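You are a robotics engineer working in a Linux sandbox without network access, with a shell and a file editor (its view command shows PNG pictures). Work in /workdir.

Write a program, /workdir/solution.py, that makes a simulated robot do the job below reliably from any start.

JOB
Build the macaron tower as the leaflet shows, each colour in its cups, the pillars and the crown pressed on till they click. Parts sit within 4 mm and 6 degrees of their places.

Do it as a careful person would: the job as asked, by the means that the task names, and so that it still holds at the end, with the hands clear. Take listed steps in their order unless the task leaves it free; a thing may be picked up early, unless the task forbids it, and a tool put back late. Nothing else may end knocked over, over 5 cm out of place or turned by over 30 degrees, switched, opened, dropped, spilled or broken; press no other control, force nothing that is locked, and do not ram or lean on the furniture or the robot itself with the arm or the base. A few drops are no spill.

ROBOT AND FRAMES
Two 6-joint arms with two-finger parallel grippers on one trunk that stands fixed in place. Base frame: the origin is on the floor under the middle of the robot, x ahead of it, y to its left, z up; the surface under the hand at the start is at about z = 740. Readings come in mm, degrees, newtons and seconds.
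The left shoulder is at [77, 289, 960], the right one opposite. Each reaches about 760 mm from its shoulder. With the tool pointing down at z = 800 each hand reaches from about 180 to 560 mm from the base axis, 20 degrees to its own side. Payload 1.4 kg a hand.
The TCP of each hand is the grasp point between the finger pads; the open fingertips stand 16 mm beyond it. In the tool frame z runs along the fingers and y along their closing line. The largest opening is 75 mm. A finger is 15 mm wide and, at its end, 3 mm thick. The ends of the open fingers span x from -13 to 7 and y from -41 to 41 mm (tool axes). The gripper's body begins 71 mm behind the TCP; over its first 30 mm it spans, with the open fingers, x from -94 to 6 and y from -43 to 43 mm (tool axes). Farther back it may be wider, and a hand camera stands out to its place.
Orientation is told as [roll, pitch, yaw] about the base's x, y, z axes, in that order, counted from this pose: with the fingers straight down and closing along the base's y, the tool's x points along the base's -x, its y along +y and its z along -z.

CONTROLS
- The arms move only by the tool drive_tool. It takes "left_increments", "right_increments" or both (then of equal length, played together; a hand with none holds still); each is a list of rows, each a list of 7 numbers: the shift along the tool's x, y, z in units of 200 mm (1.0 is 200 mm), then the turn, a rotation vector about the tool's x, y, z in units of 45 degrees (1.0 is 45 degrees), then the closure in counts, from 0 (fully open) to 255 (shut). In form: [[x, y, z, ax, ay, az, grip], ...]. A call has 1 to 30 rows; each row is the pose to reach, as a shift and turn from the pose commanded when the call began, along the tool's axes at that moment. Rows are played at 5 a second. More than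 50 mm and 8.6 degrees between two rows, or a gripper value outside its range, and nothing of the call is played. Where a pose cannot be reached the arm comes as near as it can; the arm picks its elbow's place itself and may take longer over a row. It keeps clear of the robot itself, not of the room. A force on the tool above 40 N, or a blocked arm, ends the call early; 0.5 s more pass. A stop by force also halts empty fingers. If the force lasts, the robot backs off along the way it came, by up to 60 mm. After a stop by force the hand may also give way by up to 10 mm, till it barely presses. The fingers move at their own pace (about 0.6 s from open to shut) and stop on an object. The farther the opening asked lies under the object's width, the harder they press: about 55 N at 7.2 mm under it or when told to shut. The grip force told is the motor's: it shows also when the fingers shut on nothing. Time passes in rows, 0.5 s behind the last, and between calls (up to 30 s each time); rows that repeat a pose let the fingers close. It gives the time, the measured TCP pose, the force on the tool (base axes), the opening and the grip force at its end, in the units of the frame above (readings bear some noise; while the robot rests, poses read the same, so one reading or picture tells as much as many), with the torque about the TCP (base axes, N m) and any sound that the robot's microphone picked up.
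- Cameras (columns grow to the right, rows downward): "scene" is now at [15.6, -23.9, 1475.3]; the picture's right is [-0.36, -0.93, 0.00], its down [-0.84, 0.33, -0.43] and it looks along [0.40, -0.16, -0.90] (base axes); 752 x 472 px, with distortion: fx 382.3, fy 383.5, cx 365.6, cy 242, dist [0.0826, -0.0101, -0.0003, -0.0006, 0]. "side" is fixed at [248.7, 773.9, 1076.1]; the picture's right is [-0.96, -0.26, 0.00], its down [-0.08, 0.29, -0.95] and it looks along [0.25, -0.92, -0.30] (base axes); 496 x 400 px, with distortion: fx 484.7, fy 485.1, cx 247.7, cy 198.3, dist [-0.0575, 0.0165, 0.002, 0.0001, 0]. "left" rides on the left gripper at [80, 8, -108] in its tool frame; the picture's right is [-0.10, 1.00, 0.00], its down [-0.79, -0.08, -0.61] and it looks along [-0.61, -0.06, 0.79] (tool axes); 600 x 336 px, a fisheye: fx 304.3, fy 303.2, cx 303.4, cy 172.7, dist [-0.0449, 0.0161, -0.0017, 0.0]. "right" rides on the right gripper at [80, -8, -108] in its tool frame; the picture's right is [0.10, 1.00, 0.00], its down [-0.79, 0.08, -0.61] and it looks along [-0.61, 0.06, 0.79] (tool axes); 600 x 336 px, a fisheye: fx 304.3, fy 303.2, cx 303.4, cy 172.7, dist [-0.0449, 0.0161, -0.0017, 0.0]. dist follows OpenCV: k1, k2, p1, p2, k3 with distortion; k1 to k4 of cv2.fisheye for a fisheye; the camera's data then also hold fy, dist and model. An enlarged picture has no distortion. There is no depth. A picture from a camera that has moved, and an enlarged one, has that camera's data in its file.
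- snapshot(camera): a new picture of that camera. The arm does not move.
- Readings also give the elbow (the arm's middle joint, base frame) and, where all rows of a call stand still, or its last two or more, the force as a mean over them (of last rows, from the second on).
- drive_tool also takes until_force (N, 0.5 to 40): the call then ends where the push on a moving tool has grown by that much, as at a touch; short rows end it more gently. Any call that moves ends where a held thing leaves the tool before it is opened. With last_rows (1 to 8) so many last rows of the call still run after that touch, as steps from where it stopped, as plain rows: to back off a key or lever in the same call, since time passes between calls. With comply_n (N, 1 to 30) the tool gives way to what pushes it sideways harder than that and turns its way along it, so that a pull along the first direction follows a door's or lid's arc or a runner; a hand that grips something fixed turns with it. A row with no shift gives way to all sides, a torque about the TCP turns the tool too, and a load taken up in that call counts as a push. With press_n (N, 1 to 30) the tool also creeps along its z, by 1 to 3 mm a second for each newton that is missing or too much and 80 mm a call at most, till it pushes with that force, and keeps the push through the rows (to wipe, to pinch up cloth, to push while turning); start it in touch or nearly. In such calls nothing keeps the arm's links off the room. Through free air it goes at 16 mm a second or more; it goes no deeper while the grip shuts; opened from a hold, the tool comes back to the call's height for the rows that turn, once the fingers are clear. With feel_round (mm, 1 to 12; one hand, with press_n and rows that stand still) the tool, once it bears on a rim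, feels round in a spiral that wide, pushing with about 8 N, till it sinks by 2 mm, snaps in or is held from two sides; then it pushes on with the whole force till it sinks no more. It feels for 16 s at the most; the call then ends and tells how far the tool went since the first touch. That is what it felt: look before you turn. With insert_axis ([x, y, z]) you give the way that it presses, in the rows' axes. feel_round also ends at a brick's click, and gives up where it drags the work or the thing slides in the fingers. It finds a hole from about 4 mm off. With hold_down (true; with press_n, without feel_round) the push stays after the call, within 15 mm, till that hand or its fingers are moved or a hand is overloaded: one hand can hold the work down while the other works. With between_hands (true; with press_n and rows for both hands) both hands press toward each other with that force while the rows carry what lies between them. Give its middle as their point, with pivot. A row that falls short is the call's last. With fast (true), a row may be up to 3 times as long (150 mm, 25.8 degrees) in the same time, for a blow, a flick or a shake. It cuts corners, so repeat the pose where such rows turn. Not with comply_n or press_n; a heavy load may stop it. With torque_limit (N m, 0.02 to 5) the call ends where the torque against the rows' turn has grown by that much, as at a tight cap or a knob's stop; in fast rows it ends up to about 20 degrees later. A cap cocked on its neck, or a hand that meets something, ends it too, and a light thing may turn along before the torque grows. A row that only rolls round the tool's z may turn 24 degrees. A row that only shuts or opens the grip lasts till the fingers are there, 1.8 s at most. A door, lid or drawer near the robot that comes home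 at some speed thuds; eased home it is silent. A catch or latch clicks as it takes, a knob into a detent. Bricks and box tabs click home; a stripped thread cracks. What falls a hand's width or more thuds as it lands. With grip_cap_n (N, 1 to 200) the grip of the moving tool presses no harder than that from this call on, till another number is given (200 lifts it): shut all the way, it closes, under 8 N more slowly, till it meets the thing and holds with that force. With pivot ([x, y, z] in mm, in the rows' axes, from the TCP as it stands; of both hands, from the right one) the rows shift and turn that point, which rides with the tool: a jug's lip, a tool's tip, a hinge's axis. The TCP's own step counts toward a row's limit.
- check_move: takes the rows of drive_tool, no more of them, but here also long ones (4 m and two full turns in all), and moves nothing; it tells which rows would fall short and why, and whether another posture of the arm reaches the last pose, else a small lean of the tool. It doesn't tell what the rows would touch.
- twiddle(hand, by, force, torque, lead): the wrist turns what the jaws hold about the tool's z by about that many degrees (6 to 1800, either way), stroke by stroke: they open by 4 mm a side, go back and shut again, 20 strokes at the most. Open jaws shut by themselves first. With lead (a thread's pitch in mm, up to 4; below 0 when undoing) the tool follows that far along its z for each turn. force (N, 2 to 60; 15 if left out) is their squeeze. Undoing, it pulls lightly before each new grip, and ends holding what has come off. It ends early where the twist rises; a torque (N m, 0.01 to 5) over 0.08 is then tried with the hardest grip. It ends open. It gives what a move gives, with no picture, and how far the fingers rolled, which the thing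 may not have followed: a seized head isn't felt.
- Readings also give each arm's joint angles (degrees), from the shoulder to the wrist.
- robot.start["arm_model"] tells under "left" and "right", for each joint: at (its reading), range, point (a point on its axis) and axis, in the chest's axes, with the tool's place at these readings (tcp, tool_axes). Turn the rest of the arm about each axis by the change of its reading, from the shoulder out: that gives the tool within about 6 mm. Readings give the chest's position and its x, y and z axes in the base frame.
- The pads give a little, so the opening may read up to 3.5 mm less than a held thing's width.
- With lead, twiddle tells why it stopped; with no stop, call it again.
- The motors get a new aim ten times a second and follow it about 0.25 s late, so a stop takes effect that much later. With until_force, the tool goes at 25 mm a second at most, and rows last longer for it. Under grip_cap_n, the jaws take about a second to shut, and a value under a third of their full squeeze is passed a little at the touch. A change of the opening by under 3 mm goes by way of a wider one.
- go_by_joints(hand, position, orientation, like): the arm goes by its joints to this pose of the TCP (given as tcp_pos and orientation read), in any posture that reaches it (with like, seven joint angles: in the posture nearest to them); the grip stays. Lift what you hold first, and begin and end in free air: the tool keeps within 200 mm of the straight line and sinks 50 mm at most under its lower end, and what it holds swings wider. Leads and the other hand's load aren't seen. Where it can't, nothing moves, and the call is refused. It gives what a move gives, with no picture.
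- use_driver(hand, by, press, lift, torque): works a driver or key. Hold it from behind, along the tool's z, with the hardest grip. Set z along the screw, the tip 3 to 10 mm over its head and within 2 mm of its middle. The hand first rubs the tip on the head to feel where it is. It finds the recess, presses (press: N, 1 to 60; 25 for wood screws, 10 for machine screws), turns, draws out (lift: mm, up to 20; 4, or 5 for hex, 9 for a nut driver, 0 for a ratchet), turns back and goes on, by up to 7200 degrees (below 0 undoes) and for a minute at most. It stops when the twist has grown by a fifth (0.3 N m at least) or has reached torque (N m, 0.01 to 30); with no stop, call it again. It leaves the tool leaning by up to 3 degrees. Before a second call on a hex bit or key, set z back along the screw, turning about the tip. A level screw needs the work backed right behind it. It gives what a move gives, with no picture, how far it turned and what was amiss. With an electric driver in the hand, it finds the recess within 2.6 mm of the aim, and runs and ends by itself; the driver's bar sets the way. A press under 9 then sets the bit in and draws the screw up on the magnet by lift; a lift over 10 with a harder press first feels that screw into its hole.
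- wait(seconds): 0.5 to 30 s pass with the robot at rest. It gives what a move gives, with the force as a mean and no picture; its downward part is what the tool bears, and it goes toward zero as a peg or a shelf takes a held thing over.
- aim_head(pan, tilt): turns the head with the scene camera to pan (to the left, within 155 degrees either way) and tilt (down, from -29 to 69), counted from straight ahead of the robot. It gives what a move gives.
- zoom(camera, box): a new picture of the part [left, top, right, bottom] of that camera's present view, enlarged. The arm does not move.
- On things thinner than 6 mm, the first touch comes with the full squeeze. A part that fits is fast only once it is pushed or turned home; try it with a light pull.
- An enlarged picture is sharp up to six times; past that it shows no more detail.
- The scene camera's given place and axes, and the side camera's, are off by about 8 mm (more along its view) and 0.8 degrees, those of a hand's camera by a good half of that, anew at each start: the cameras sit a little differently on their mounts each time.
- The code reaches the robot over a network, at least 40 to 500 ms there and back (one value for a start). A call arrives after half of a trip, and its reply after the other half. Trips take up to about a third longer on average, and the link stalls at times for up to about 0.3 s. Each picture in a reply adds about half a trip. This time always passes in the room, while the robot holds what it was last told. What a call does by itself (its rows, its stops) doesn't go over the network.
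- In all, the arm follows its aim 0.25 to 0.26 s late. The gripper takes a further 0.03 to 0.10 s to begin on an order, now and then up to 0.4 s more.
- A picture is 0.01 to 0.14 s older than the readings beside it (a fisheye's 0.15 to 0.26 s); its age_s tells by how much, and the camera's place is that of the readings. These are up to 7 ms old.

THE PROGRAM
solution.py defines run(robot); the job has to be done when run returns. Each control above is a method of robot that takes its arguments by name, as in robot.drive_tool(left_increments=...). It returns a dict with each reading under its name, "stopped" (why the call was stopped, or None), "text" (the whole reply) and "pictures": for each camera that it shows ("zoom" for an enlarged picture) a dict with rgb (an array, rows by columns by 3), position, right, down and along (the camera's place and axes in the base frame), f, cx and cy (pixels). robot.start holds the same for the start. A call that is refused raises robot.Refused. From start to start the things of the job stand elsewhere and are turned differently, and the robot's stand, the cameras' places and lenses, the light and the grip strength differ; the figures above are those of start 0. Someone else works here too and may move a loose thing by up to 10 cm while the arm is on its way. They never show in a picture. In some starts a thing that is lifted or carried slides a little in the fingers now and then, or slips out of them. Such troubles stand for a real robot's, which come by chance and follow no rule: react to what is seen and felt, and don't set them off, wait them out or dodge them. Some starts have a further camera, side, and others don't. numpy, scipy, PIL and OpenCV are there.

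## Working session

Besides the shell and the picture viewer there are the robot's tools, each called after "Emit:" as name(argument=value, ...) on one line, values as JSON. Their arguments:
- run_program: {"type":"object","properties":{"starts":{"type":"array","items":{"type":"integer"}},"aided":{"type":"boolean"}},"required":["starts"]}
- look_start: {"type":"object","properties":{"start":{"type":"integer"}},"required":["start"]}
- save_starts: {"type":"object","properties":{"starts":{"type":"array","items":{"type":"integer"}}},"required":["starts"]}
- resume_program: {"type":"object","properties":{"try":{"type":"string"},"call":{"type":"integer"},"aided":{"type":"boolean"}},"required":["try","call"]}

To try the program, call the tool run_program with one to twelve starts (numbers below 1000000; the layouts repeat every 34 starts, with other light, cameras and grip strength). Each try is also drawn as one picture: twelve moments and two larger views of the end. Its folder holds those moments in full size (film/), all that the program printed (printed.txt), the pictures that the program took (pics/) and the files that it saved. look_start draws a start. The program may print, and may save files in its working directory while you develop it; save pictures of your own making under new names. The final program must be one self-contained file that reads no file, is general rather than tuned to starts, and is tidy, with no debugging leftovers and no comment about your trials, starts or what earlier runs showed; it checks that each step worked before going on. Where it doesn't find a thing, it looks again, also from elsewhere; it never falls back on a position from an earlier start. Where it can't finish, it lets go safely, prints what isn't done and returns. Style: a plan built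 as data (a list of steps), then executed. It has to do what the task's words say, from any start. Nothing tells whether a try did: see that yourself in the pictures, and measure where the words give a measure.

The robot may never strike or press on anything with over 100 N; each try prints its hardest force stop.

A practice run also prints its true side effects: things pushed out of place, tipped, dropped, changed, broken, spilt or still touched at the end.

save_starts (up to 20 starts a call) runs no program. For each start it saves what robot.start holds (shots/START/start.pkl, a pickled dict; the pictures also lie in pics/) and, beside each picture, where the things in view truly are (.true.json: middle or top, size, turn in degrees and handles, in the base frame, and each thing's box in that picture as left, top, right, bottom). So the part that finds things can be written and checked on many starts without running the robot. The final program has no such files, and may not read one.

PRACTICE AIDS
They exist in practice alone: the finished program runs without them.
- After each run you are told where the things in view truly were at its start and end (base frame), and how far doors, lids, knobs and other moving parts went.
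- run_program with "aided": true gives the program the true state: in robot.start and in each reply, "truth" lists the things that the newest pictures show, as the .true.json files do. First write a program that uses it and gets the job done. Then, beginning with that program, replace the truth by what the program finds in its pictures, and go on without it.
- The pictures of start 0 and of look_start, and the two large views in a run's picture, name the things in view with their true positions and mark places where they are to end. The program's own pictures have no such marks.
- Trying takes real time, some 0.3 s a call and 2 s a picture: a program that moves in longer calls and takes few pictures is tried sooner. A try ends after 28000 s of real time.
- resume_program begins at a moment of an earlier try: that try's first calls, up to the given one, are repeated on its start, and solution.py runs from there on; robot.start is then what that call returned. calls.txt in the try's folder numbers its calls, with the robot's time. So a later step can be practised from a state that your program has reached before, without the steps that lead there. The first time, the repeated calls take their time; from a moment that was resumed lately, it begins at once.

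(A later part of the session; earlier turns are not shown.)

Emit:
run_program(starts=[0,1,2,4,8,31], aided=true)

```text
start 0: the program ran to its end; ended at 264 s after 130 calls; force stops 0; side effects: tw mac04 is still touched; picture: runs/020_start0/film.png
truly, at the start (base frame, mm): tower base middle [411.0, -205.0, 762.0], turned -93.0 degrees; large tier middle [350.0, -520.0, 751.0], turned -10.0 degrees; small tier middle [588.0, -599.0, 751.0], turned 65.0 degrees; pink display macaron middle [358.0, 138.0, 757.0], turned -20.0 degrees; yellow display macaron middle [569.0, 234.0, 753.0], turned 107.0 degrees; pink display macaron middle [660.0, 197.0, 753.0], turned 171.0 degrees; yellow display macaron middle [402.0, 30.0, 757.0], turned -178.0 degrees; pink display macaron middle [438.0, -53.0, 753.0], turned 47.0 degrees; yellow display macaron middle [687.0, 12.0, 753.0], turned -34.0 degrees; green display macaron middle [424.0, 90.0, 757.0], turned -164.0 degrees; brown display macaron middle [354.0, 276.0, 753.0], turned 60.0 degrees; green display macaron middle [675.0, 103.0, 753.0], turned -19.0 degrees; brown display macaron middle [264.0, -95.0, 753.0], turned 61.0 degrees; purple display macaron middle [271.0, 276.0, 753.0], turned 70.0 degrees; purple display macaron middle [534.0, 23.0, 757.0], turned 132.0 degrees; purple display macaron middle [536.0, 118.0, 757.0], turned 45.0 degrees
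truly, at the end (base frame, mm): tower base middle [366.0, -239.0, 762.0], turned -93.0 degrees; large tier middle [350.0, -520.0, 751.0], turned -10.0 degrees; small tier middle [588.0, -599.0, 751.0], turned 65.0 degrees; pink display macaron middle [358.0, 138.0, 757.0], turned -20.0 degrees; yellow display macaron middle [569.0, 234.0, 753.0], turned 107.0 degrees; pink display macaron middle [660.0, 197.0, 753.0], turned 171.0 degrees; yellow display macaron middle [402.0, 30.0, 757.0], turned -178.0 degrees; pink display macaron middle [403.0, -275.0, 803.0], turned -42.0 degrees; yellow display macaron middle [687.0, 12.0, 753.0], turned -34.0 degrees; green display macaron middle [424.0, 90.0, 757.0], turned -164.0 degrees; brown display macaron middle [354.0, 276.0, 753.0], turned 60.0 degrees; green display macaron middle [675.0, 103.0, 753.0], turned -19.0 degrees; brown display macaron middle [264.0, -95.0, 753.0], turned 61.0 degrees; purple display macaron middle [271.0, 276.0, 753.0], turned 70.0 degrees; purple display macaron middle [534.0, 23.0, 757.0], turned 132.0 degrees; purple display macaron middle [536.0, 118.0, 757.0], turned 45.0 degrees
EXC Trouble('the tower does not show')
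calls 131 wall 446 in robot 410

start 1: the program ran to its end; ended at 1363 s after 597 calls; force stops 0; side effects: none; picture: runs/020_start1/film.png
truly, at the start (base frame, mm): tower base middle [460.0, -205.0, 762.0], turned -90.0 degrees; large tier middle [429.0, -554.0, 751.0], turned -105.0 degrees; small tier middle [624.0, -591.0, 751.0], turned -83.0 degrees; pink display macaron middle [450.0, 22.0, 757.0], turned 97.0 degrees; yellow display macaron middle [315.0, -70.0, 753.0], turned -138.0 degrees; pink display macaron middle [423.0, -57.0, 753.0], turned 135.0 degrees; yellow display macaron middle [343.0, 86.0, 757.0], turned -172.0 degrees; pink display macaron middle [699.0, 38.0, 753.0], turned 94.0 degrees; yellow display macaron middle [562.0, 289.0, 753.0], turned 63.0 degrees; green display macaron middle [283.0, 68.0, 753.0], turned 99.0 degrees; brown display macaron middle [665.0, 254.0, 753.0], turned 154.0 degrees; green display macaron middle [620.0, 105.0, 757.0], turned 1.0 degrees; brown display macaron middle [599.0, 174.0, 757.0], turned -13.0 degrees; purple display macaron middle [527.0, -63.0, 753.0], turned 149.0 degrees; purple display macaron middle [373.0, 228.0, 755.0], turned -126.0 degrees; purple display macaron middle [458.0, 266.0, 753.0], turned 72.0 degrees
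truly, at the end (base frame, mm): tower base middle [460.0, -205.0, 762.0], turned -90.0 degrees; large tier middle [460.0, -206.0, 833.0], turned -90.0 degrees; small tier middle [460.0, -206.0, 891.0], turned 30.0 degrees; pink display macaron middle [517.0, -173.0, 772.0], turned 53.0 degrees; yellow display macaron middle [517.0, -240.0, 772.0], turned -124.0 degrees; pink display macaron middle [460.0, -274.0, 771.0], turned 106.0 degrees; yellow display macaron middle [460.0, -138.0, 771.0], turned 111.0 degrees; pink display macaron middle [402.0, -172.0, 771.0], turned 81.0 degrees; yellow display macaron middle [400.0, -240.0, 771.0], turned 47.0 degrees; green display macaron middle [423.0, -169.0, 840.0], turned 117.0 degrees; brown display macaron middle [423.0, -243.0, 840.0], turned 80.0 degrees; green display macaron middle [497.0, -242.0, 840.0], turned -121.0 degrees; brown display macaron middle [497.0, -169.0, 840.0], turned 63.0 degrees; purple display macaron middle [481.0, -242.0, 898.0], turned 137.0 degrees; purple display macaron middle [481.0, -168.0, 898.0], turned 179.0 degrees; purple display macaron middle [417.0, -206.0, 898.0], turned -71.0 degrees
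EXC Trouble('the purple is not to be seen')
calls 598 wall 1754 in robot 1684

start 2: the program ran to its end; ended at 1260 s after 568 calls; force stops 0; side effects: none; picture: runs/020_start2/film.png
truly, at the start (base frame, mm): tower base middle [423.0, -188.0, 762.0], turned 90.0 degrees; large tier middle [323.0, -516.0, 751.0], turned -78.0 degrees; small tier middle [573.0, -545.0, 751.0], turned -47.0 degrees; pink display macaron middle [296.0, 150.0, 757.0], turned -17.0 degrees; yellow display macaron middle [368.0, 195.0, 757.0], turned 145.0 degrees; pink display macaron middle [555.0, 218.0, 757.0], turned -171.0 degrees; yellow display macaron middle [444.0, 306.0, 753.0], turned 26.0 degrees; pink display macaron middle [504.0, 148.0, 757.0], turned -109.0 degrees; yellow display macaron middle [348.0, 61.0, 757.0], turned 173.0 degrees; green display macaron middle [274.0, -129.0, 753.0], turned -132.0 degrees; brown display macaron middle [538.0, 74.0, 757.0], turned 97.0 degrees; green display macaron middle [532.0, 297.0, 753.0], turned -179.0 degrees; brown display macaron middle [343.0, -35.0, 753.0], turned 23.0 degrees; purple display macaron middle [296.0, 288.0, 753.0], turned -106.0 degrees; purple display macaron middle [666.0, 98.0, 753.0], turned -32.0 degrees; purple display macaron middle [475.0, -34.0, 753.0], turned 56.0 degrees
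truly, at the end (base frame, mm): tower base middle [423.0, -188.0, 762.0], turned 90.0 degrees; large tier middle [423.0, -188.0, 833.0], turned 1.0 degrees; small tier middle [423.0, -188.0, 891.0], turned 30.0 degrees; pink display macaron middle [422.0, -256.0, 771.0], turned -165.0 degrees; yellow display macaron middle [423.0, -121.0, 771.0], turned 115.0 degrees; pink display macaron middle [363.0, -154.0, 771.0], turned 84.0 degrees; yellow display macaron middle [364.0, -222.0, 771.0], turned -35.0 degrees; pink display macaron middle [482.0, -155.0, 771.0], turned 166.0 degrees; yellow display macaron middle [481.0, -222.0, 771.0], turned 173.0 degrees; green display macaron middle [461.0, -224.0, 840.0], turned -171.0 degrees; brown display macaron middle [387.0, -225.0, 840.0], turned -51.0 degrees; green display macaron middle [386.0, -152.0, 840.0], turned 121.0 degrees; brown display macaron middle [459.0, -151.0, 840.0], turned -7.0 degrees; purple display macaron middle [380.0, -188.0, 898.0], turned 46.0 degrees; purple display macaron middle [445.0, -151.0, 898.0], turned -78.0 degrees; purple display macaron middle [445.0, -225.0, 898.0], turned -132.0 degrees
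EXC Trouble('the blue is not to be seen')
calls 569 wall 1585 in robot 1531

start 4: the program ran to its end; ended at 11 s after 8 calls; force stops 0; side effects: none; picture: runs/020_start4/film.png
truly, at the start (base frame, mm): tower base middle [466.0, -200.0, 762.0], turned -96.0 degrees; large tier middle [387.0, -632.0, 751.0], turned -101.0 degrees; small tier middle [645.0, -597.0, 751.0], turned -105.0 degrees; pink display macaron middle [351.0, 162.0, 757.0], turned -90.0 degrees; yellow display macaron middle [356.0, 84.0, 757.0], turned -165.0 degrees; pink display macaron middle [589.0, 164.0, 757.0], turned -93.0 degrees; yellow display macaron middle [305.0, 259.0, 753.0], turned 121.0 degrees; pink display macaron middle [527.0, -48.0, 753.0], turned -156.0 degrees; yellow display macaron middle [626.0, 28.0, 757.0], turned 32.0 degrees; green display macaron middle [723.0, 71.0, 753.0], turned 137.0 degrees; brown display macaron middle [538.0, 277.0, 753.0], turned 49.0 degrees; green display macaron middle [648.0, 259.0, 753.0], turned 34.0 degrees; brown display macaron middle [457.0, 235.0, 753.0], turned -101.0 degrees; purple display macaron middle [557.0, 48.0, 757.0], turned 18.0 degrees; purple display macaron middle [302.0, -75.0, 753.0], turned 103.0 degrees; purple display macaron middle [397.0, -46.0, 753.0], turned 118.0 degrees
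truly, at the end (base frame, mm): tower base middle [466.0, -200.0, 762.0], turned -96.0 degrees; large tier middle [387.0, -632.0, 751.0], turned -101.0 degrees; small tier middle [645.0, -597.0, 751.0], turned -105.0 degrees; pink display macaron middle [351.0, 162.0, 757.0], turned -90.0 degrees; yellow display macaron middle [356.0, 84.0, 757.0], turned -165.0 degrees; pink display macaron middle [589.0, 164.0, 757.0], turned -93.0 degrees; yellow display macaron middle [305.0, 259.0, 753.0], turned 121.0 degrees; pink display macaron middle [527.0, -48.0, 753.0], turned -156.0 degrees; yellow display macaron middle [626.0, 28.0, 757.0], turned 32.0 degrees; green display macaron middle [723.0, 71.0, 753.0], turned 137.0 degrees; brown display macaron middle [538.0, 277.0, 753.0], turned 49.0 degrees; green display macaron middle [648.0, 259.0, 753.0], turned 34.0 degrees; brown display macaron middle [457.0, 235.0, 753.0], turned -101.0 degrees; purple display macaron middle [557.0, 48.0, 757.0], turned 18.0 degrees; purple display macaron middle [302.0, -75.0, 753.0], turned 103.0 degrees; purple display macaron middle [397.0, -46.0, 753.0], turned 118.0 degrees
EXC Trouble('the base is not to be seen')
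calls 9 wall 22 in robot 22

start 8: the program ran to its end; ended at 916 s after 473 calls; force stops 0; side effects: none; picture: runs/020_start8/film.png
truly, at the start (base frame, mm): tower base middle [421.0, -312.0, 762.0], turned -86.0 degrees; large tier middle [320.0, -712.0, 751.0], turned 117.0 degrees; small tier middle [631.0, -673.0, 751.0], turned 3.0 degrees; pink display macaron middle [337.0, 73.0, 757.0], turned -40.0 degrees; yellow display macaron middle [287.0, -66.0, 757.0], turned -75.0 degrees; pink display macaron middle [461.0, -164.0, 753.0], turned -96.0 degrees; yellow display macaron middle [269.0, -213.0, 753.0], turned -22.0 degrees; pink display macaron middle [653.0, -57.0, 753.0], turned 96.0 degrees; yellow display macaron middle [692.0, 50.0, 753.0], turned 87.0 degrees; green display macaron middle [563.0, -17.0, 757.0], turned -152.0 degrees; brown display macaron middle [490.0, -78.0, 757.0], turned -156.0 degrees; green display macaron middle [613.0, 154.0, 753.0], turned -179.0 degrees; brown display macaron middle [437.0, 15.0, 757.0], turned -126.0 degrees; purple display macaron middle [512.0, 185.0, 753.0], turned -50.0 degrees; purple display macaron middle [332.0, -138.0, 755.0], turned -34.0 degrees; purple display macaron middle [360.0, -47.0, 757.0], turned -151.0 degrees
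truly, at the end (base frame, mm): tower base middle [421.0, -312.0, 762.0], turned -86.0 degrees; large tier middle [422.0, -312.0, 833.0], turned 88.0 degrees; small tier middle [631.0, -673.0, 751.0], turned 3.0 degrees; pink display macaron middle [358.0, -283.0, 772.0], turned -129.0 degrees; yellow display macaron middle [414.0, -245.0, 772.0], turned -132.0 degrees; pink display macaron middle [426.0, -380.0, 771.0], turned -123.0 degrees; yellow display macaron middle [482.0, -341.0, 771.0], turned -123.0 degrees; pink display macaron middle [476.0, -274.0, 772.0], turned 87.0 degrees; yellow display macaron middle [365.0, -351.0, 771.0], turned 30.0 degrees; green display macaron middle [386.0, -274.0, 840.0], turned 148.0 degrees; brown display macaron middle [459.0, -277.0, 840.0], turned 113.0 degrees; green display macaron middle [457.0, -350.0, 840.0], turned 75.0 degrees; brown display macaron middle [383.0, -348.0, 840.0], turned -84.0 degrees; purple display macaron middle [512.0, 185.0, 753.0], turned -50.0 degrees; purple display macaron middle [331.0, -138.0, 755.0], turned -34.0 degrees; purple display macaron middle [360.0, -47.0, 757.0], turned -151.0 degrees
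EXC Trouble('the brown is not to be seen')
calls 474 wall 1240 in robot 1191

start 31: the program ran to its end; ended at 1113 s after 581 calls; force stops 0; side effects: none; picture: runs/020_start31/film.png
truly, at the start (base frame, mm): tower base middle [289.0, -247.0, 762.0], turned 179.0 degrees; large tier middle [303.0, -618.0, 751.0], turned -102.0 degrees; small tier middle [515.0, -674.0, 751.0], turned 20.0 degrees; pink display macaron middle [187.0, -77.0, 755.0], turned 77.0 degrees; yellow display macaron middle [360.0, 227.0, 753.0], turned -170.0 degrees; pink display macaron middle [385.0, 45.0, 757.0], turned -90.0 degrees; yellow display macaron middle [512.0, 227.0, 753.0], turned 72.0 degrees; pink display macaron middle [285.0, -20.0, 757.0], turned -159.0 degrees; yellow display macaron middle [603.0, 214.0, 753.0], turned -123.0 degrees; green display macaron middle [432.0, -45.0, 757.0], turned -3.0 degrees; brown display macaron middle [626.0, -1.0, 753.0], turned 41.0 degrees; green display macaron middle [542.0, 102.0, 757.0], turned -107.0 degrees; brown display macaron middle [230.0, 129.0, 757.0], turned -159.0 degrees; purple display macaron middle [344.0, 105.0, 757.0], turned -95.0 degrees; purple display macaron middle [267.0, 208.0, 753.0], turned -156.0 degrees; purple display macaron middle [426.0, -132.0, 753.0], turned -93.0 degrees
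truly, at the end (base frame, mm): tower base middle [289.0, -247.0, 762.0], turned 179.0 degrees; large tier middle [289.0, -248.0, 833.0], turned -61.0 degrees; small tier middle [289.0, -247.0, 891.0], turned 59.0 degrees; pink display macaron middle [322.0, -306.0, 771.0], turned 48.0 degrees; yellow display macaron middle [356.0, -247.0, 771.0], turned 172.0 degrees; pink display macaron middle [218.0, -246.0, 772.0], turned -121.0 degrees; yellow display macaron middle [256.0, -187.0, 771.0], turned 118.0 degrees; pink display macaron middle [323.0, -191.0, 772.0], turned -176.0 degrees; yellow display macaron middle [252.0, -306.0, 772.0], turned 103.0 degrees; green display macaron middle [339.0, -263.0, 840.0], turned -7.0 degrees; brown display macaron middle [274.0, -298.0, 840.0], turned -21.0 degrees; green display macaron middle [239.0, -233.0, 840.0], turned -104.0 degrees; brown display macaron middle [303.0, -198.0, 840.0], turned -147.0 degrees; purple display macaron middle [289.0, -205.0, 898.0], turned -23.0 degrees; purple display macaron middle [251.0, -268.0, 898.0], turned 143.0 degrees; purple display macaron middle [326.0, -269.0, 898.0], turned -155.0 degrees
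EXC Trouble('the blue is not to be seen')
calls 582 wall 1488 in robot 1419
```

```bash
cd /workdir; wc -l src/*.py dev/*.py; cat src/10_head.py src/20_geom.py
```

```text
    90 src/10_head.py
   182 src/20_geom.py
   321 src/30_view.py
   340 src/40_room.py
   272 src/50_hand.py
   160 src/60_survey.py
   148 src/70_grasp.py
   240 src/80_build.py
    13 dev/a1.py
    20 dev/a10.py
    15 dev/a11.py
    19 dev/a12.py
     8 dev/a13.py
     7 dev/a14.py
     7 dev/a15.py
    14 dev/a16.py
     8 dev/a2.py
    32 dev/a3.py
     7 dev/a4.py
    49 dev/a5.py
    26 dev/a6.py
    22 dev/a7.py
     6 dev/a8.py
    17 dev/a9.py
    10 dev/b1.py
     8 dev/b10.py
    45 dev/b2.py
     4 dev/b3.py
    15 dev/b4.py
    17 dev/b5.py
    10 dev/b6.py
    15 dev/b7.py
    32 dev/b8.py
    11 dev/b9.py
    20 dev/base.py
    19 dev/c1.py
    18 dev/c2.py
    16 dev/c3.py
    15 dev/c4.py
    10 dev/calls.py
     1 dev/cfg.py
    21 dev/e1.py
    22 dev/e2.py
    20 dev/e3.py
    26 dev/e4.py
    17 dev/e5.py
    33 dev/e6.py
    15 dev/e7.py
    19 dev/e8.py
    19 dev/e9.py
     9 dev/ed.py
    60 dev/full.py
    26 dev/kin0.py
    16 dev/l010.py
    62 dev/lib0.py
     1 dev/more.py
    29 dev/off.py
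    16 dev/p1.py
    50 dev/p2.py
    88 dev/p3.py
     4 dev/p4.py
    92 dev/p5.py
   220 dev/p6.py
     2 dev/p7.py
   415 dev/p8.py
    16 dev/reach.py
    23 dev/rp.py
    27 dev/see.py
    12 dev/sheet.py
    13 dev/summ.py
    14 dev/tile.py
    11 dev/tr.py
    83 dev/vis0.py
    47 dev/wrap.py
  3817 total
"""Builds the macaron tower that the leaflet shows.

Each hand camera is calibrated against its own fingers, and each arm against the tower's base. Things are
found by colour and then located by fitting their outlines. The right hand builds; whatever lies beyond its
easy reach is first brought nearer. Lengths are in mm and angles in degrees.
"""
import functools
import itertools
import re
from collections import Counter
from dataclasses import dataclass

import cv2
import numpy as np
from scipy.linalg import block_diag
from scipy.ndimage import distance_transform_edt, map_coordinates
from scipy.optimize import least_squares
from scipy.spatial.transform import Rotation

# ---------------------------------------------------------------------------------------------- the job

# The leaflet's steps. A cup's angle is counted round the tower, as in the leaflet's view from above.
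PLAN = [
    ("fill", "pink", "base", 0), ("fill", "yellow", "base", 60), ("fill", "pink", "base", 120),
    ("fill", "yellow", "base", 180), ("fill", "pink", "base", 240), ("fill", "yellow", "base", 300),
    ("press", "long pillar", "base"),
    ("stack", "large tier", "long pillar"),
    ("fill", "green", "large tier", 45), ("fill", "brown", "large tier", 135),
    ("fill", "green", "large tier", 225), ("fill", "brown", "large tier", 315),
    ("press", "short pillar", "large tier"),
    ("stack", "small tier", "short pillar"),
    ("fill", "purple", "small tier", 30), ("fill", "purple", "small tier", 150),
    ("fill", "purple", "small tier", 270),
    ("press", "crown", "small tier"),
    ("fill", "blue", "crown", 0),
]

TABLE = 740.0
STAND_FRONT, STAND_TOP, STAND_HALF_WIDTH, MAST_RADIUS = 155.0, 852.0, 435.0, 60.0
UP = np.array([0.0, 0.0, 1.0])


@dataclass(frozen=True)
class Shape:
    """A round part. Its origin is the middle of its underside; a solid is a list of (radius, height)."""
    colour: str
    solids: tuple
    cups: tuple = ()
    cup_circle: float = 0.0
    floor: float = 0.0        # the height of the cups' floors
    seat: float = 0.0         # the height at which the tower's next part sits

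    @property
    def radius(self):
        return max(r for solid in self.solids for r, _ in solid)

    @property
    def height(self):
        return max(z for solid in self.solids for _, z in solid)


def cylinder(radius, low, high, bevel=0.7):
    return (radius, low), (radius, high - bevel), (radius - bevel, high)


def pillar(body):
    return Shape("gold", (cylinder(12.7, 0, body), cylinder(7.7, body, body + 22, 1.2),
                          cylinder(5.7, body + 22, body + 35.7, 1.2)), seat=body)


CUP_INNER, CUP_LIP, CUP_OUTER, CUP_HEIGHT = 17.3, 22.5, 23.7, 5.0
RING = cylinder(CUP_OUTER, 0, CUP_HEIGHT)
MACARON = ((10, 0), (17, 2), (19.8, 4.5), (20.8, 8), (20.8, 18), (19.8, 21.5), (17, 24), (10, 26))
FLAVOURS = ("pink", "yellow", "green", "brown", "purple", "blue")
SHAPES = {
    "base": Shape("white", (((97.6, 0),) + cylinder(99, 2, 18, 2), cylinder(15.5, 18, 30), cylinder(5.6, 30, 44, 1.2)),
                  (0, 60, 120, 180, 240, 300), 68.0, 18.0, 30.0),
    "large tier": Shape("white", (cylinder(80, 0, 4), cylinder(15, 4, 22)), (45, 135, 225, 315), 52.0, 4.0, 22.0),
    "small tier": Shape("white", (cylinder(70, 0, 4), cylinder(15, 4, 22)), (30, 150, 270), 42.0, 4.0, 22.0),
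    "long pillar": pillar(52.5),
    "short pillar": pillar(38),
    "crown": Shape("gold", (cylinder(12.7, 0, 36), cylinder(24.1, 36, 43)), (0,), 0.0, 38.0),
    **{flavour: Shape(flavour, (MACARON,)) for flavour in FLAVOURS},
}


class Trouble(Exception):
    """A step did not come off."""


# ---------------------------------------------------------------------------------------------- geometry

def turn(vector):
    """The rotation matrix of a rotation vector."""
    return Rotation.from_rotvec(vector, degrees=True).as_matrix()


def turn_of(matrix):
    return Rotation.from_matrix(matrix).as_rotvec(degrees=True)


def about_x(angle):
    c, s = np.cos(np.radians(angle)), np.sin(np.radians(angle))
    return np.array([[1, 0, 0], [0, c, -s], [0, s, c]])


def about_y(angle):
    c, s = np.cos(np.radians(angle)), np.sin(np.radians(angle))
    return np.array([[c, 0, s], [0, 1, 0], [-s, 0, c]])


def about_z(angle):
    c, s = np.cos(np.radians(angle)), np.sin(np.radians(angle))
    return np.array([[c, -s, 0], [s, c, 0], [0, 0, 1]])


def unit(vectors):
    return vectors / (np.linalg.norm(vectors, axis=-1, keepdims=True) + 1e-12)


def heading(vector):
    return np.degrees(np.arctan2(vector[1], vector[0]))


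def toward(angle):
    return about_z(angle)[:, 0]


def wrap(angle, period=360):
    return (angle + period / 2) % period - period / 2


def flat_distance(a, b):
    return float(np.hypot(a[0] - b[0], a[1] - b[1]))


def circle(count):
    angles = np.linspace(0, 2 * np.pi, count, endpoint=False)
    return np.stack([np.cos(angles), np.sin(angles), 0 * angles], -1)


class Pose:
    """A place p and axes R (as columns)."""

    def __init__(self, p, R=None):
        self.p = np.array(p, float)
        self.R = np.eye(3) if R is None else R

    def __matmul__(self, other):
        return Pose(self.at(other.p), self.R @ other.R)

    def at(self, points):
        return np.asarray(points, float) @ self.R.T + self.p

    def local(self, points):
        return (np.asarray(points, float) - self.p) @ self.R

    def inverse(self):
        return Pose(-self.p @ self.R, self.R.T)

    def shifted(self, shift):
        return Pose(self.p + shift, self.R)

    def nudged(self, change):
        return Pose(self.p + change[:3], turn(change[3:6]) @ self.R)

    def change_to(self, other):
        return np.r_[other.p - self.p, turn_of(other.R @ self.R.T)]

    @property
    def yaw(self):
        return heading(self.R[:, 0])

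    @property
    def tilt(self):
        return np.degrees(np.arccos(np.clip(self.R[2, 2], -1, 1)))


def upright(pose):
    return Pose(pose.p, about_z(pose.yaw))


# ---------------------------------------------------------------------------------------------- the arms' joints

TOOL_DOWN = np.diag([-1.0, 1.0, -1.0])
SIDE = {"left": -1, "right": 1}
SHOULDER = {"left": np.array([60.0, 300.0, 960.0]), "right": np.array([60.0, -300.0, 960.0])}
UPPER_ARM, FOREARM, WRIST = 264.0, np.array([245.0, 0.0, 60.0]), 74.0
WRIST_TO_TCP = np.array([44.0, 0.0, 166.3])
JOINT_RANGE = np.array([[-148, 173], [-88, 118], [2, 175], [-88, 88], [2, 178], [-118, 118]])


def tool_axes(bearing, pitch, roll=0.0):
    """The fingers point down, are swung out by pitch toward the bearing, and rolled about their own length."""
    return about_z(bearing) @ about_y(-pitch) @ about_z(roll) @ TOOL_DOWN


def chain(hand, q):
    """The tool's pose and the places of shoulder, elbow, forearm's end and wrist at the joint angles q."""
    side = SIDE[hand]
    plane = about_z(side * q[0])
    shoulder = SHOULDER[hand] + 20 * plane[:, 0]
    elbow = shoulder + UPPER_ARM * (plane @ about_y(q[1]))[:, 2]
    knuckle = elbow + plane @ about_y(q[1] + q[2] - 90) @ FOREARM
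    axes = plane @ about_y(q[1] + q[2] + q[3] - 180)
    wrist = knuckle - WRIST * axes[:, 2]
    tool = axes @ about_x(-side * (q[4] - 90)) @ about_z(-side * q[5]) @ TOOL_DOWN
    return Pose(wrist + tool @ WRIST_TO_TCP, tool), (shoulder, elbow, knuckle, wrist), axes


def forward(hand, q):
    return chain(hand, q)[0]


def inverse(hand, pose):
    """The joint angles for a pose, elbow up; None where it is too far."""
    side = SIDE[hand]
    wrist = pose.at(-WRIST_TO_TCP) - SHOULDER[hand]
    bearing = heading(wrist)
    m = about_z(-bearing) @ pose.R @ TOOL_DOWN
    pitch = np.arctan2(m[0, 2], m[2, 2])
    swing, spin = np.degrees([np.arcsin(-m[1, 2]), np.arctan2(m[1, 0], m[1, 1])])
    out, up = np.hypot(wrist[0], wrist[1]) - 20 + WRIST * np.sin(pitch), wrist[2] + WRIST * np.cos(pitch)
    span, fore = np.hypot(out, up), np.linalg.norm(FOREARM)
    if not 60 < span < UPPER_ARM + fore:
        return None
    lift = np.arctan2(out, up) - np.arccos((UPPER_ARM ** 2 + span ** 2 - fore ** 2) / (2 * UPPER_ARM * span))
    bend = (np.pi - np.arccos((UPPER_ARM ** 2 + fore ** 2 - span ** 2) / (2 * UPPER_ARM * fore))
            + np.arctan2(FOREARM[2], FOREARM[0]))
    lift, bend, pitch = np.degrees([lift, bend, pitch])
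    return np.array([side * bearing, lift, bend, pitch + 180 - lift - bend, 90 - side * swing, -side * spin])


def gravity_arms(hand, q):
    """How hard the arm's weight turns each joint; about 1 at full stretch."""
    tool, joints, axes = chain(hand, q)
    middles = np.vstack([(np.array(joints[:-1]) + joints[1:]) / 2, tool.at([-44, 0, -110])])
    masses = np.array([1.4, 1.2, 0.7, 0.8])
    moments = np.array([masses[k:] @ (middles[k:] - joint) for k, joint in enumerate(joints)])
    torques = moments[:, [1, 0, 2]] * [-1, 1, 0]
    return np.r_[0, torques[:3] @ axes[:, 1] / [1500, 650, 130], -SIDE[hand] * torques[3] @ axes[:, 0] / 45, 0]


def gripper_spheres(opening):
    """Spheres (x, y, z, radius) that cover the gripper and its camera, in tool axes."""
    front = [(7, 0, 16), (7, 3, 16), (7, 0, 8), (7, 4.5, 8), (7, 0, 0), (7, 6, 0), (7, 7, -8), (7, 0, -16),
             (7, 10, -16), (7, 13, -24), (7, 0, -32), (7, 17, -32), (7, 27, -46), (7, 0, -48), (7, 28, -62)]
    back = [(-1, 3, 16), (-8, 0, 16), (-8, 3, 16), (-15, 2, 8), (-22, 3, 0), (-22, 7, -12), (-30, 3, -9),
            (-38, 4, -18), (-25, 14, -32), (-47, 5, -27), (-57, 6, -36), (-35, 24, -52), (-75, 10, -46),
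            (-65, 24, -54), (-94, 0, -52), (-94, 22, -54)]
    finger = np.c_[np.array(front + back) + [0, opening / 2, 0], np.zeros(len(front + back))]
    finger[:, 3] = np.clip(-0.08 * finger[:, 2], 0, 4)
    palm = [(x, y, -86, 20) for x in (-78, -44, -10) for y in (-28, 0, 28)]
    barrel = [(-44, 0, z, 35) for z in (-115, -145, -175)]
    rod = [(x, 0, -119, 8) for x in (0, 15, 30, 45, 60)]
    return np.vstack([finger, finger * [1, -1, 1, 1], palm, barrel, rod])


def arm_spheres(hand, q, tool_spheres):
    """Spheres that cover the tool, the links from the elbow on, and the shoulder with the upper arm."""
    tool, (shoulder, elbow, knuckle, wrist), axes = chain(hand, q)
    links = np.vstack([np.c_[np.linspace(elbow, knuckle, 6), np.full(6, 55)], np.r_[(knuckle + wrist) / 2, 45],
                       np.r_[wrist + 50 * axes[:, 0], 40], np.r_[wrist + 78 * axes[:, 0], 40]])
    root = np.vstack([np.r_[SHOULDER[hand] - 40 * UP, 60], np.c_[np.linspace(shoulder, elbow, 7)[:4], [62, 55, 50, 50]]])
    return np.c_[tool.at(tool_spheres[:, :3]), tool_spheres[:, 3]], links, root


def apart(spheres, others):
    """Each sphere's distance from the nearest of the others."""
    return (np.linalg.norm(spheres[:, None, :3] - others[:, :3], axis=-1) - others[:, 3]).min(1) - spheres[:, 3]
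```

```bash
cd /workdir; cat src/30_view.py
```

```text
# ---------------------------------------------------------------------------------------------- pictures

# Tints as (log red/green, log blue/green), with the table's own tint as the point of reference.
TINT = {name: np.array(tint) for name, tint in {
    "table": (-0.15, 0.10), "white": (0.03, -0.08), "gold": (0.25, -0.83), "pink": (0.50, 0.12),
    "yellow": (0.14, -0.84), "green": (-0.22, -0.56), "brown": (0.35, -0.31), "purple": (0.25, 0.37),
    "blue": (-0.42, 0.21)}.items()}
GOLDEN = {"gold", "yellow", "brown"}


def finger_outline(opening):
    """The two fingers' outlines as the hand camera sees them, in tool axes."""
    one = np.array([(7, 16.0, -32), (7, 12.7, -24), (7, 9.3, -16), (7, 6.8, -8), (7, 5.5, 0), (7, 4.15, 8),
                    (7, 2.85, 15), (7, 2.4, 16), (7, 0, 16), (-2.5, 0, 16), (-6.2, 0, 13), (-10.9, 0, 8),
                    (-17.7, 0, 0), (-24.7, 0, -10), (-30.9, 0, -20), (-37.3, 0, -30)]) + [0, opening / 2, 0]
    return one, one * [1, -1, 1]


def tints(rgb):
    logs = np.log(rgb.astype(float) + 4)
    return np.stack([logs[..., 0] - logs[..., 1], logs[..., 2] - logs[..., 1]], -1)


def stand_hides(eye, point):
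    """Whether the robot's own stand lies between the eye and a thing at a point."""
    share = (STAND_FRONT + 15 - eye[0]) / max(point[0] - eye[0], 1e-6)
    _, y, z = eye + share * (point - eye)
    return 0 < share and z < STAND_TOP and abs(y) < STAND_HALF_WIDTH


class View:
    """A hand camera's picture, with the camera's calibrated pose."""

    def __init__(self, picture, hand):
        self.hand, self.joints, self.opening = hand, hand.joints, hand.opening
        self.place()
        self.focal = np.array([picture["f"], picture.get("fy", picture["f"])])
        self.centre = np.array([picture["cx"], picture["cy"]])
        self.bend = picture["dist"] if picture.get("model") == "fisheye" else None
        self.rgb = cv2.GaussianBlur(picture["rgb"].astype(np.float32), (0, 0), 0.8)
        self.value = self.rgb.max(-1)
        self.shape = self.value.shape
        self.hand_mask = self.mask_hand()
        self.balance(hand.cast)

    def balance(self, cast):
        self.cast, self.tint, self.maps = cast, (tints(self.rgb) - cast).astype(np.float32), {}

    def place(self):
        self.tool = self.hand.pose_at(self.joints)
        self.camera = self.tool @ self.hand.mount

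    def fisheye_gain(self, angle):
        return 1 + sum(k * angle ** (2 * i + 2) for i, k in enumerate(self.bend))

    def project(self, points, camera=None):
        local = (camera or self.camera).local(points)
        if self.bend is None:
            return local[..., :2] / np.maximum(local[..., 2:], 1.0) * self.focal + self.centre
        off = np.hypot(local[..., 0], local[..., 1]) + 1e-9
        angle = np.minimum(np.arctan2(off, local[..., 2]), 1.6)
        return local[..., :2] * (angle * self.fisheye_gain(angle) / off)[..., None] * self.focal + self.centre

    def rays(self, pixels):
        xy = (np.asarray(pixels, float) - self.centre) / self.focal
        if self.bend is None:
            return unit(np.concatenate([xy, np.ones_like(xy[..., :1])], -1)) @ self.camera.R.T
        angle = bent = np.linalg.norm(xy, axis=-1, keepdims=True) + 1e-9
        for _ in range(5):
            angle = bent / self.fisheye_gain(angle)
        return np.concatenate([xy * np.sin(angle) / bent, np.cos(angle)], -1) @ self.camera.R.T

    def on_level(self, pixels, z):
        rays = self.rays(pixels)
        return self.camera.p + rays * (z - self.camera.p[2]) / np.minimum(rays[..., 2:], -1e-3)

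    def shows(self, point):
        column, row = self.project(point)
        return (0 < column < self.shape[1] and 0 < row < self.shape[0]
                and flat_distance(point, self.camera.p) < 2.2 * (self.camera.p[2] - point[2])
                and not stand_hides(self.camera.p, point))

    def scale(self, point):
        """Pixels for each mm at a point."""
        across = unit(np.cross(point - self.camera.p, self.camera.R[:, 1]))
        return float(np.linalg.norm(self.project(point + across) - self.project(point)))

    def sample(self, image, pixels, outside=0.0):
        return map_coordinates(image, [pixels[..., 1], pixels[..., 0]], order=1, cval=outside, output=float)

    def colour_maps(self, colour):
        """Two maps of a colour. The likeness is 1 on that colour, 0 on white or on the table and less on other
        colours. The strength grows in step with the colour's share of a pixel, so it is true to edges."""
        if colour not in self.maps:
            origin = TINT["table" if colour in ("blue", "white") else "white"]
            span = np.linalg.norm(TINT[colour] - origin)
            way = (TINT[colour] - origin) / span
            offset = self.tint - origin
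            aside = np.maximum(np.abs(offset @ [way[1], -way[0]]) - 0.2 * span, 0)
            likeness = np.maximum(np.minimum(offset @ way, span) - aside, -0.5 * span) / span
            balanced = (self.rgb[..., ::2] + 4) * np.exp(-self.cast - origin) - self.rgb[..., 1:2] - 4
            self.maps[colour] = likeness.astype(np.float32), (balanced @ way).astype(np.float32)
        return self.maps[colour]

    def likeness(self, colour):
        return self.colour_maps(colour)[0]

    def mask_hand(self):
        mask = np.zeros(self.shape, np.uint8)
        for side, outline in zip((1, -1), finger_outline(self.opening)):
            root = np.array([(-48, 0, -45), (-60, 0, -60), (7, 0, -60), (7, 30, -60), (7, 27, -46)])
            root = (root + [0, self.opening / 2, 0]) * [1, side, 1]
            self.paint(mask, [self.project(self.tool.at(np.vstack([outline, root])))])
        palm = [(7, y, -56) for y in np.linspace(-62, 62, 9)] + [(30, y, -100) for y in np.linspace(62, -62, 9)]
        self.paint(mask, [self.project(self.tool.at(palm))])
        mask[self.value < 10] = 1
        return mask

    def paint(self, mask, borders, margin=1.5):
        """Marks the area between the borders, and a margin round it."""
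        borders = [np.round(np.clip(border, -4000, 4000)).astype(np.int32) for border in borders]
        cv2.fillPoly(mask, borders, 1)
        if margin:
            cv2.polylines(mask, borders, True, 1, 2 * int(round(margin * self.focal[0] / 160)))

    def hidden(self, pieces=()):
        """Where the hand or the given pieces block the view."""
        mask = self.hand_mask.copy()
        for piece in pieces:
            self.paint(mask, piece.borders(self), 0.5 if piece.solid is RING else 1.5)
        return mask


# ---------------------------------------------------------------------------------------------- outlines

@functools.lru_cache(maxsize=None)
def cloud(solid):
    ring = circle(96 if solid[0][0] > 50 else 48)
    return np.vstack([ring * radius + UP * z for radius, z in solid])


class Piece:
    """One solid of a part, or the ring of one of its cups."""

    def __init__(self, colour, solid, pose):
        self.colour, self.solid, self.pose = colour, solid, pose
        self.points, self.radius, self.drawn = pose.at(cloud(solid)), max(r for r, _ in solid), None

    def moved(self, motion):
        return Piece(self.colour, self.solid, motion @ self.pose)

    def hole(self, view):
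        """The edge of what shows through a ring, and the ring's outward directions there."""
        eye, ways = self.pose.local(view.camera.p), circle(32)
        steep = ways @ eye - CUP_INNER > eye[2] * (CUP_LIP - CUP_INNER) / CUP_HEIGHT
        return self.pose.at(np.where(steep[:, None], ways * CUP_LIP + UP * CUP_HEIGHT, ways * CUP_INNER)), ways

    def borders(self, view):
        if self.drawn is None:
            self.drawn = [cv2.convexHull(view.project(self.points).astype(np.float32))[:, 0]]
            if self.solid is RING:
                self.drawn.append(view.project(self.hole(view)[0]))
        return self.drawn

    def edges(self, view):
        """Points along its edges, and the edges' outward normals in the picture."""
        count = 36 if self.solid is RING else 96 if self.radius > 50 else 72 if self.solid is MACARON else 48
        points, normals = silhouette(view, self.points, count)
        if self.solid is not RING:
            return points, normals
        inner, ways = self.hole(view)
        tangents = unit(view.project(inner + np.cross(UP, ways) @ self.pose.R.T) - view.project(inner))
        return np.vstack([points, inner]), np.vstack([normals, tangents[:, ::-1] * [1, -1]])

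    def spoils(self, other, view):
        """Whether it hides another piece's edges where they overlap in a view, or looks too like it."""
        if self.colour == other.colour or {self.colour, other.colour} <= GOLDEN:
            return True
        near = flat_distance(view.camera.p, self.pose.p) - self.radius
        far = flat_distance(view.camera.p, other.pose.p) + other.radius
        return near < far - 2 and self.points[:, 2].max() > other.points[:, 2].min() + 6


def pieces_of(name, pose):
    shape = SHAPES[name]
    pieces = [Piece("gold" if solid[0][0] < 10 else shape.colour, solid, pose) for solid in shape.solids]
    if shape.colour == "white":
        pieces += [Piece("gold", RING, pose @ Pose(middle)) for middle in cup_places(name)]
    return pieces


def cup_places(name):
    shape = SHAPES[name]
    return [toward(angle) * shape.cup_circle + UP * shape.floor for angle in shape.cups]


def silhouette(view, points, count):
    """Points along the outline of a convex cloud, and the outline's outward normals in the picture."""
    pixels = view.project(points)
    order = cv2.convexHull(pixels.astype(np.float32), returnPoints=False)[:, 0]
    order = np.r_[order, order[0]]
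    length = np.r_[0, np.cumsum(np.linalg.norm(np.diff(pixels[order], axis=0), axis=1))]
    at = np.linspace(0, length[-1], count, endpoint=False)

    def along(values, where):
        return np.stack([np.interp(where % (length[-1] + 1e-9), length, v) for v in values[order].T], -1)

    step = length[-1] / count / 3
    tangents = unit(along(pixels, at + step) - along(pixels, at - step))
    normals = tangents[:, ::-1] * [1, -1]
    if np.sum(normals * (along(pixels, at) - pixels.mean(0))) < 0:
        normals = -normals
    return along(points, at), normals


def find_edges(view, colour, pixels, normals, reach, hidden):
    """Looks along each normal for the place where the colour ends. Gives the offsets, and which can be seen
    and which were found."""
    steps = np.arange(-reach - 3, reach + 3.1, 0.5)
    line = pixels[:, None] + steps[:, None] * normals[:, None]
    like, strength = (view.sample(image, line) for image in view.colour_maps(colour))
    blocked = view.sample(hidden, line, 1.0) > 0
    slope = strength[:, 3:-5] - strength[:, 5:-3]
    usable = (like[:, :-8] > 0.3) & (like[:, :-8] - like[:, 8:] > 0.25) & ~blocked[:, 4:-4] & ~blocked[:, 8:]
    steps = steps[4:-4]
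    merit = slope / (np.abs(strength[:, :-8]) + 10) * (1 - 0.3 * (steps / steps[-1]) ** 2)
    peaks = (slope[:, 1:-1] >= slope[:, :-2]) & (slope[:, 1:-1] >= slope[:, 2:])
    usable[:, 1:-1] &= peaks
    best = np.argmax(np.where(usable, merit, -1)[:, 1:-1], axis=1) + 1
    rows = np.arange(len(best))
    before, peak, after = (slope[rows, best + k] for k in (-1, 0, 1))
    offsets = steps[best] + 0.5 * np.clip(0.5 * (before - after) / (before - 2 * peak + after - 1e-9), -1, 1)
    return offsets, ~blocked[:, blocked.shape[1] // 2], usable[rows, best]


def trace_edges(view, pieces, others, reach):
    """For each point on the pieces' edges: the point, its normal, how far off the picture has that edge, whether
    it ought to show, whether it does, and whether it is a ring's."""
    found = []
    for piece in pieces:
        if piece.colour != "white" or piece.radius > 50:
            points, normals = piece.edges(view)
            hidden = view.hidden(other for other in pieces + others if other is not piece and other.spoils(piece, view))
            offsets, visible, shown = find_edges(view, piece.colour, view.project(points), normals, reach, hidden)
            keep = shown | (piece.colour != "white")
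            found.append([v[keep] for v in (points, normals, offsets, visible, shown,
                                            np.full(len(points), piece.solid is RING))])
    return [np.concatenate(values) for values in zip(*found)]


@dataclass
class Fit:
    pose: Pose
    share: float = 0.0            # of the visible outline, the part where an edge lies
    seen: float = 0.0             # of the whole outline, the part that is visible
    count: int = 0                # of the points where an edge lies
    information: np.ndarray = None

    @property
    def good(self):
        return self.share > 0.6 and self.count > 14


def fit_outline(view, pieces, guess, spread, others=(), reach=5.0, axes=np.eye(3)):
    """Moves pieces that stand at a guessed pose onto the picture's edges. spread says how far the place (3) and
    the turn (3) may lie from the guess, along the given axes; the other pieces stay where they are."""
    scale, pose, fit = view.scale(guess.p), guess, Fit(guess)
    noise = 0.5 + 0.25 * scale
    root = block_diag(axes, axes, 1) / np.maximum(np.r_[spread, 0.4], 1e-3)
    prior = root @ root.T
    for span in (reach, reach, reach / 2, 1.5, 1.2):
        moved = [piece.moved(pose @ guess.inverse()) for piece in pieces]
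        points, normals, offsets, visible, shown, ring = trace_edges(view, moved, list(others), max(2.0, span * scale))
        if shown.sum() < 10:
            return Fit(guess, 0.0, float(visible.mean()))
        points, normals, offsets = points[shown], normals[shown], offsets[shown]
        pixels, local = view.project(points), pose.local(points)
        slopes = np.stack([np.sum((view.project(pose.nudged(0.01 * way).at(local)) - pixels) * normals, 1) / 0.01
                           for way in np.eye(6)] + [ring[shown]], -1)
        pull = prior @ np.r_[pose.change_to(guess), 0]
        change = np.zeros(7)
        for width in (4, 2, 1, 1, 1):
            weights = 1 / (1 + ((offsets - slopes @ change) / (width * noise)) ** 2) / (2 * noise) ** 2
            information = slopes.T @ (slopes * weights[:, None])
            change = np.linalg.solve(information + prior, slopes.T @ (weights * offsets) + pull)
        pose = pose.nudged(change)
        count = int(np.sum(np.abs(offsets - slopes @ change) < 1.6 * noise))
        information = information[:6, :6] - np.outer(information[6, :6], information[6, :6]) / (information + prior)[6, 6]
        fit = Fit(pose, count / max(visible.sum(), count, 1), float(visible.mean()), count, information)
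    return fit


def fit_part(view, name, guess, spread, others=(), reach=5.0, axes=np.eye(3)):
    return fit_outline(view, pieces_of(name, guess), guess, spread, others, reach, axes)


def nominal_mount(hand):
    side = SIDE[hand]
    along, right = unit(np.array([-0.609, 0.0605 * side, 0.791])), np.array([0.0975 * side, 0.995, 0.0])
    right = unit(right - along * (right @ along))
    return Pose([80, -8 * side, -108], np.array([right, np.cross(along, right), along]).T)


def fit_mount(view, mount):
    """The camera's true place on the hand, from where the open fingers show; and the fit's error in pixels."""
    dark = view.value < np.mean(np.percentile(view.value, [12, 70]))
    distance = np.where(dark, 0.5 - distance_transform_edt(dark), distance_transform_edt(~dark) - 0.5)
    distance = cv2.GaussianBlur(distance, (0, 0), 0.7)
    points = np.vstack([np.linspace(a, b, 4, endpoint=False) for outline in finger_outline(view.opening)
                        for a, b in zip(outline, outline[1:])])

    def misses(change):
        return view.sample(distance, view.project(points, mount.nudged(change)), 10.0)

    grid = (np.r_[shift, 0, 0, 0] for shift in itertools.product(range(-12, 13, 3), repeat=3))
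    start = min(grid, key=lambda change: np.minimum(np.abs(misses(change)), 10).sum())
    change = least_squares(lambda x: np.r_[misses(x) / 2, x[:3] / 5, x[3:] / 0.08], start,
                           loss="soft_l1", f_scale=0.5).x
    return mount.nudged(change), float(np.median(np.abs(misses(change))))
```

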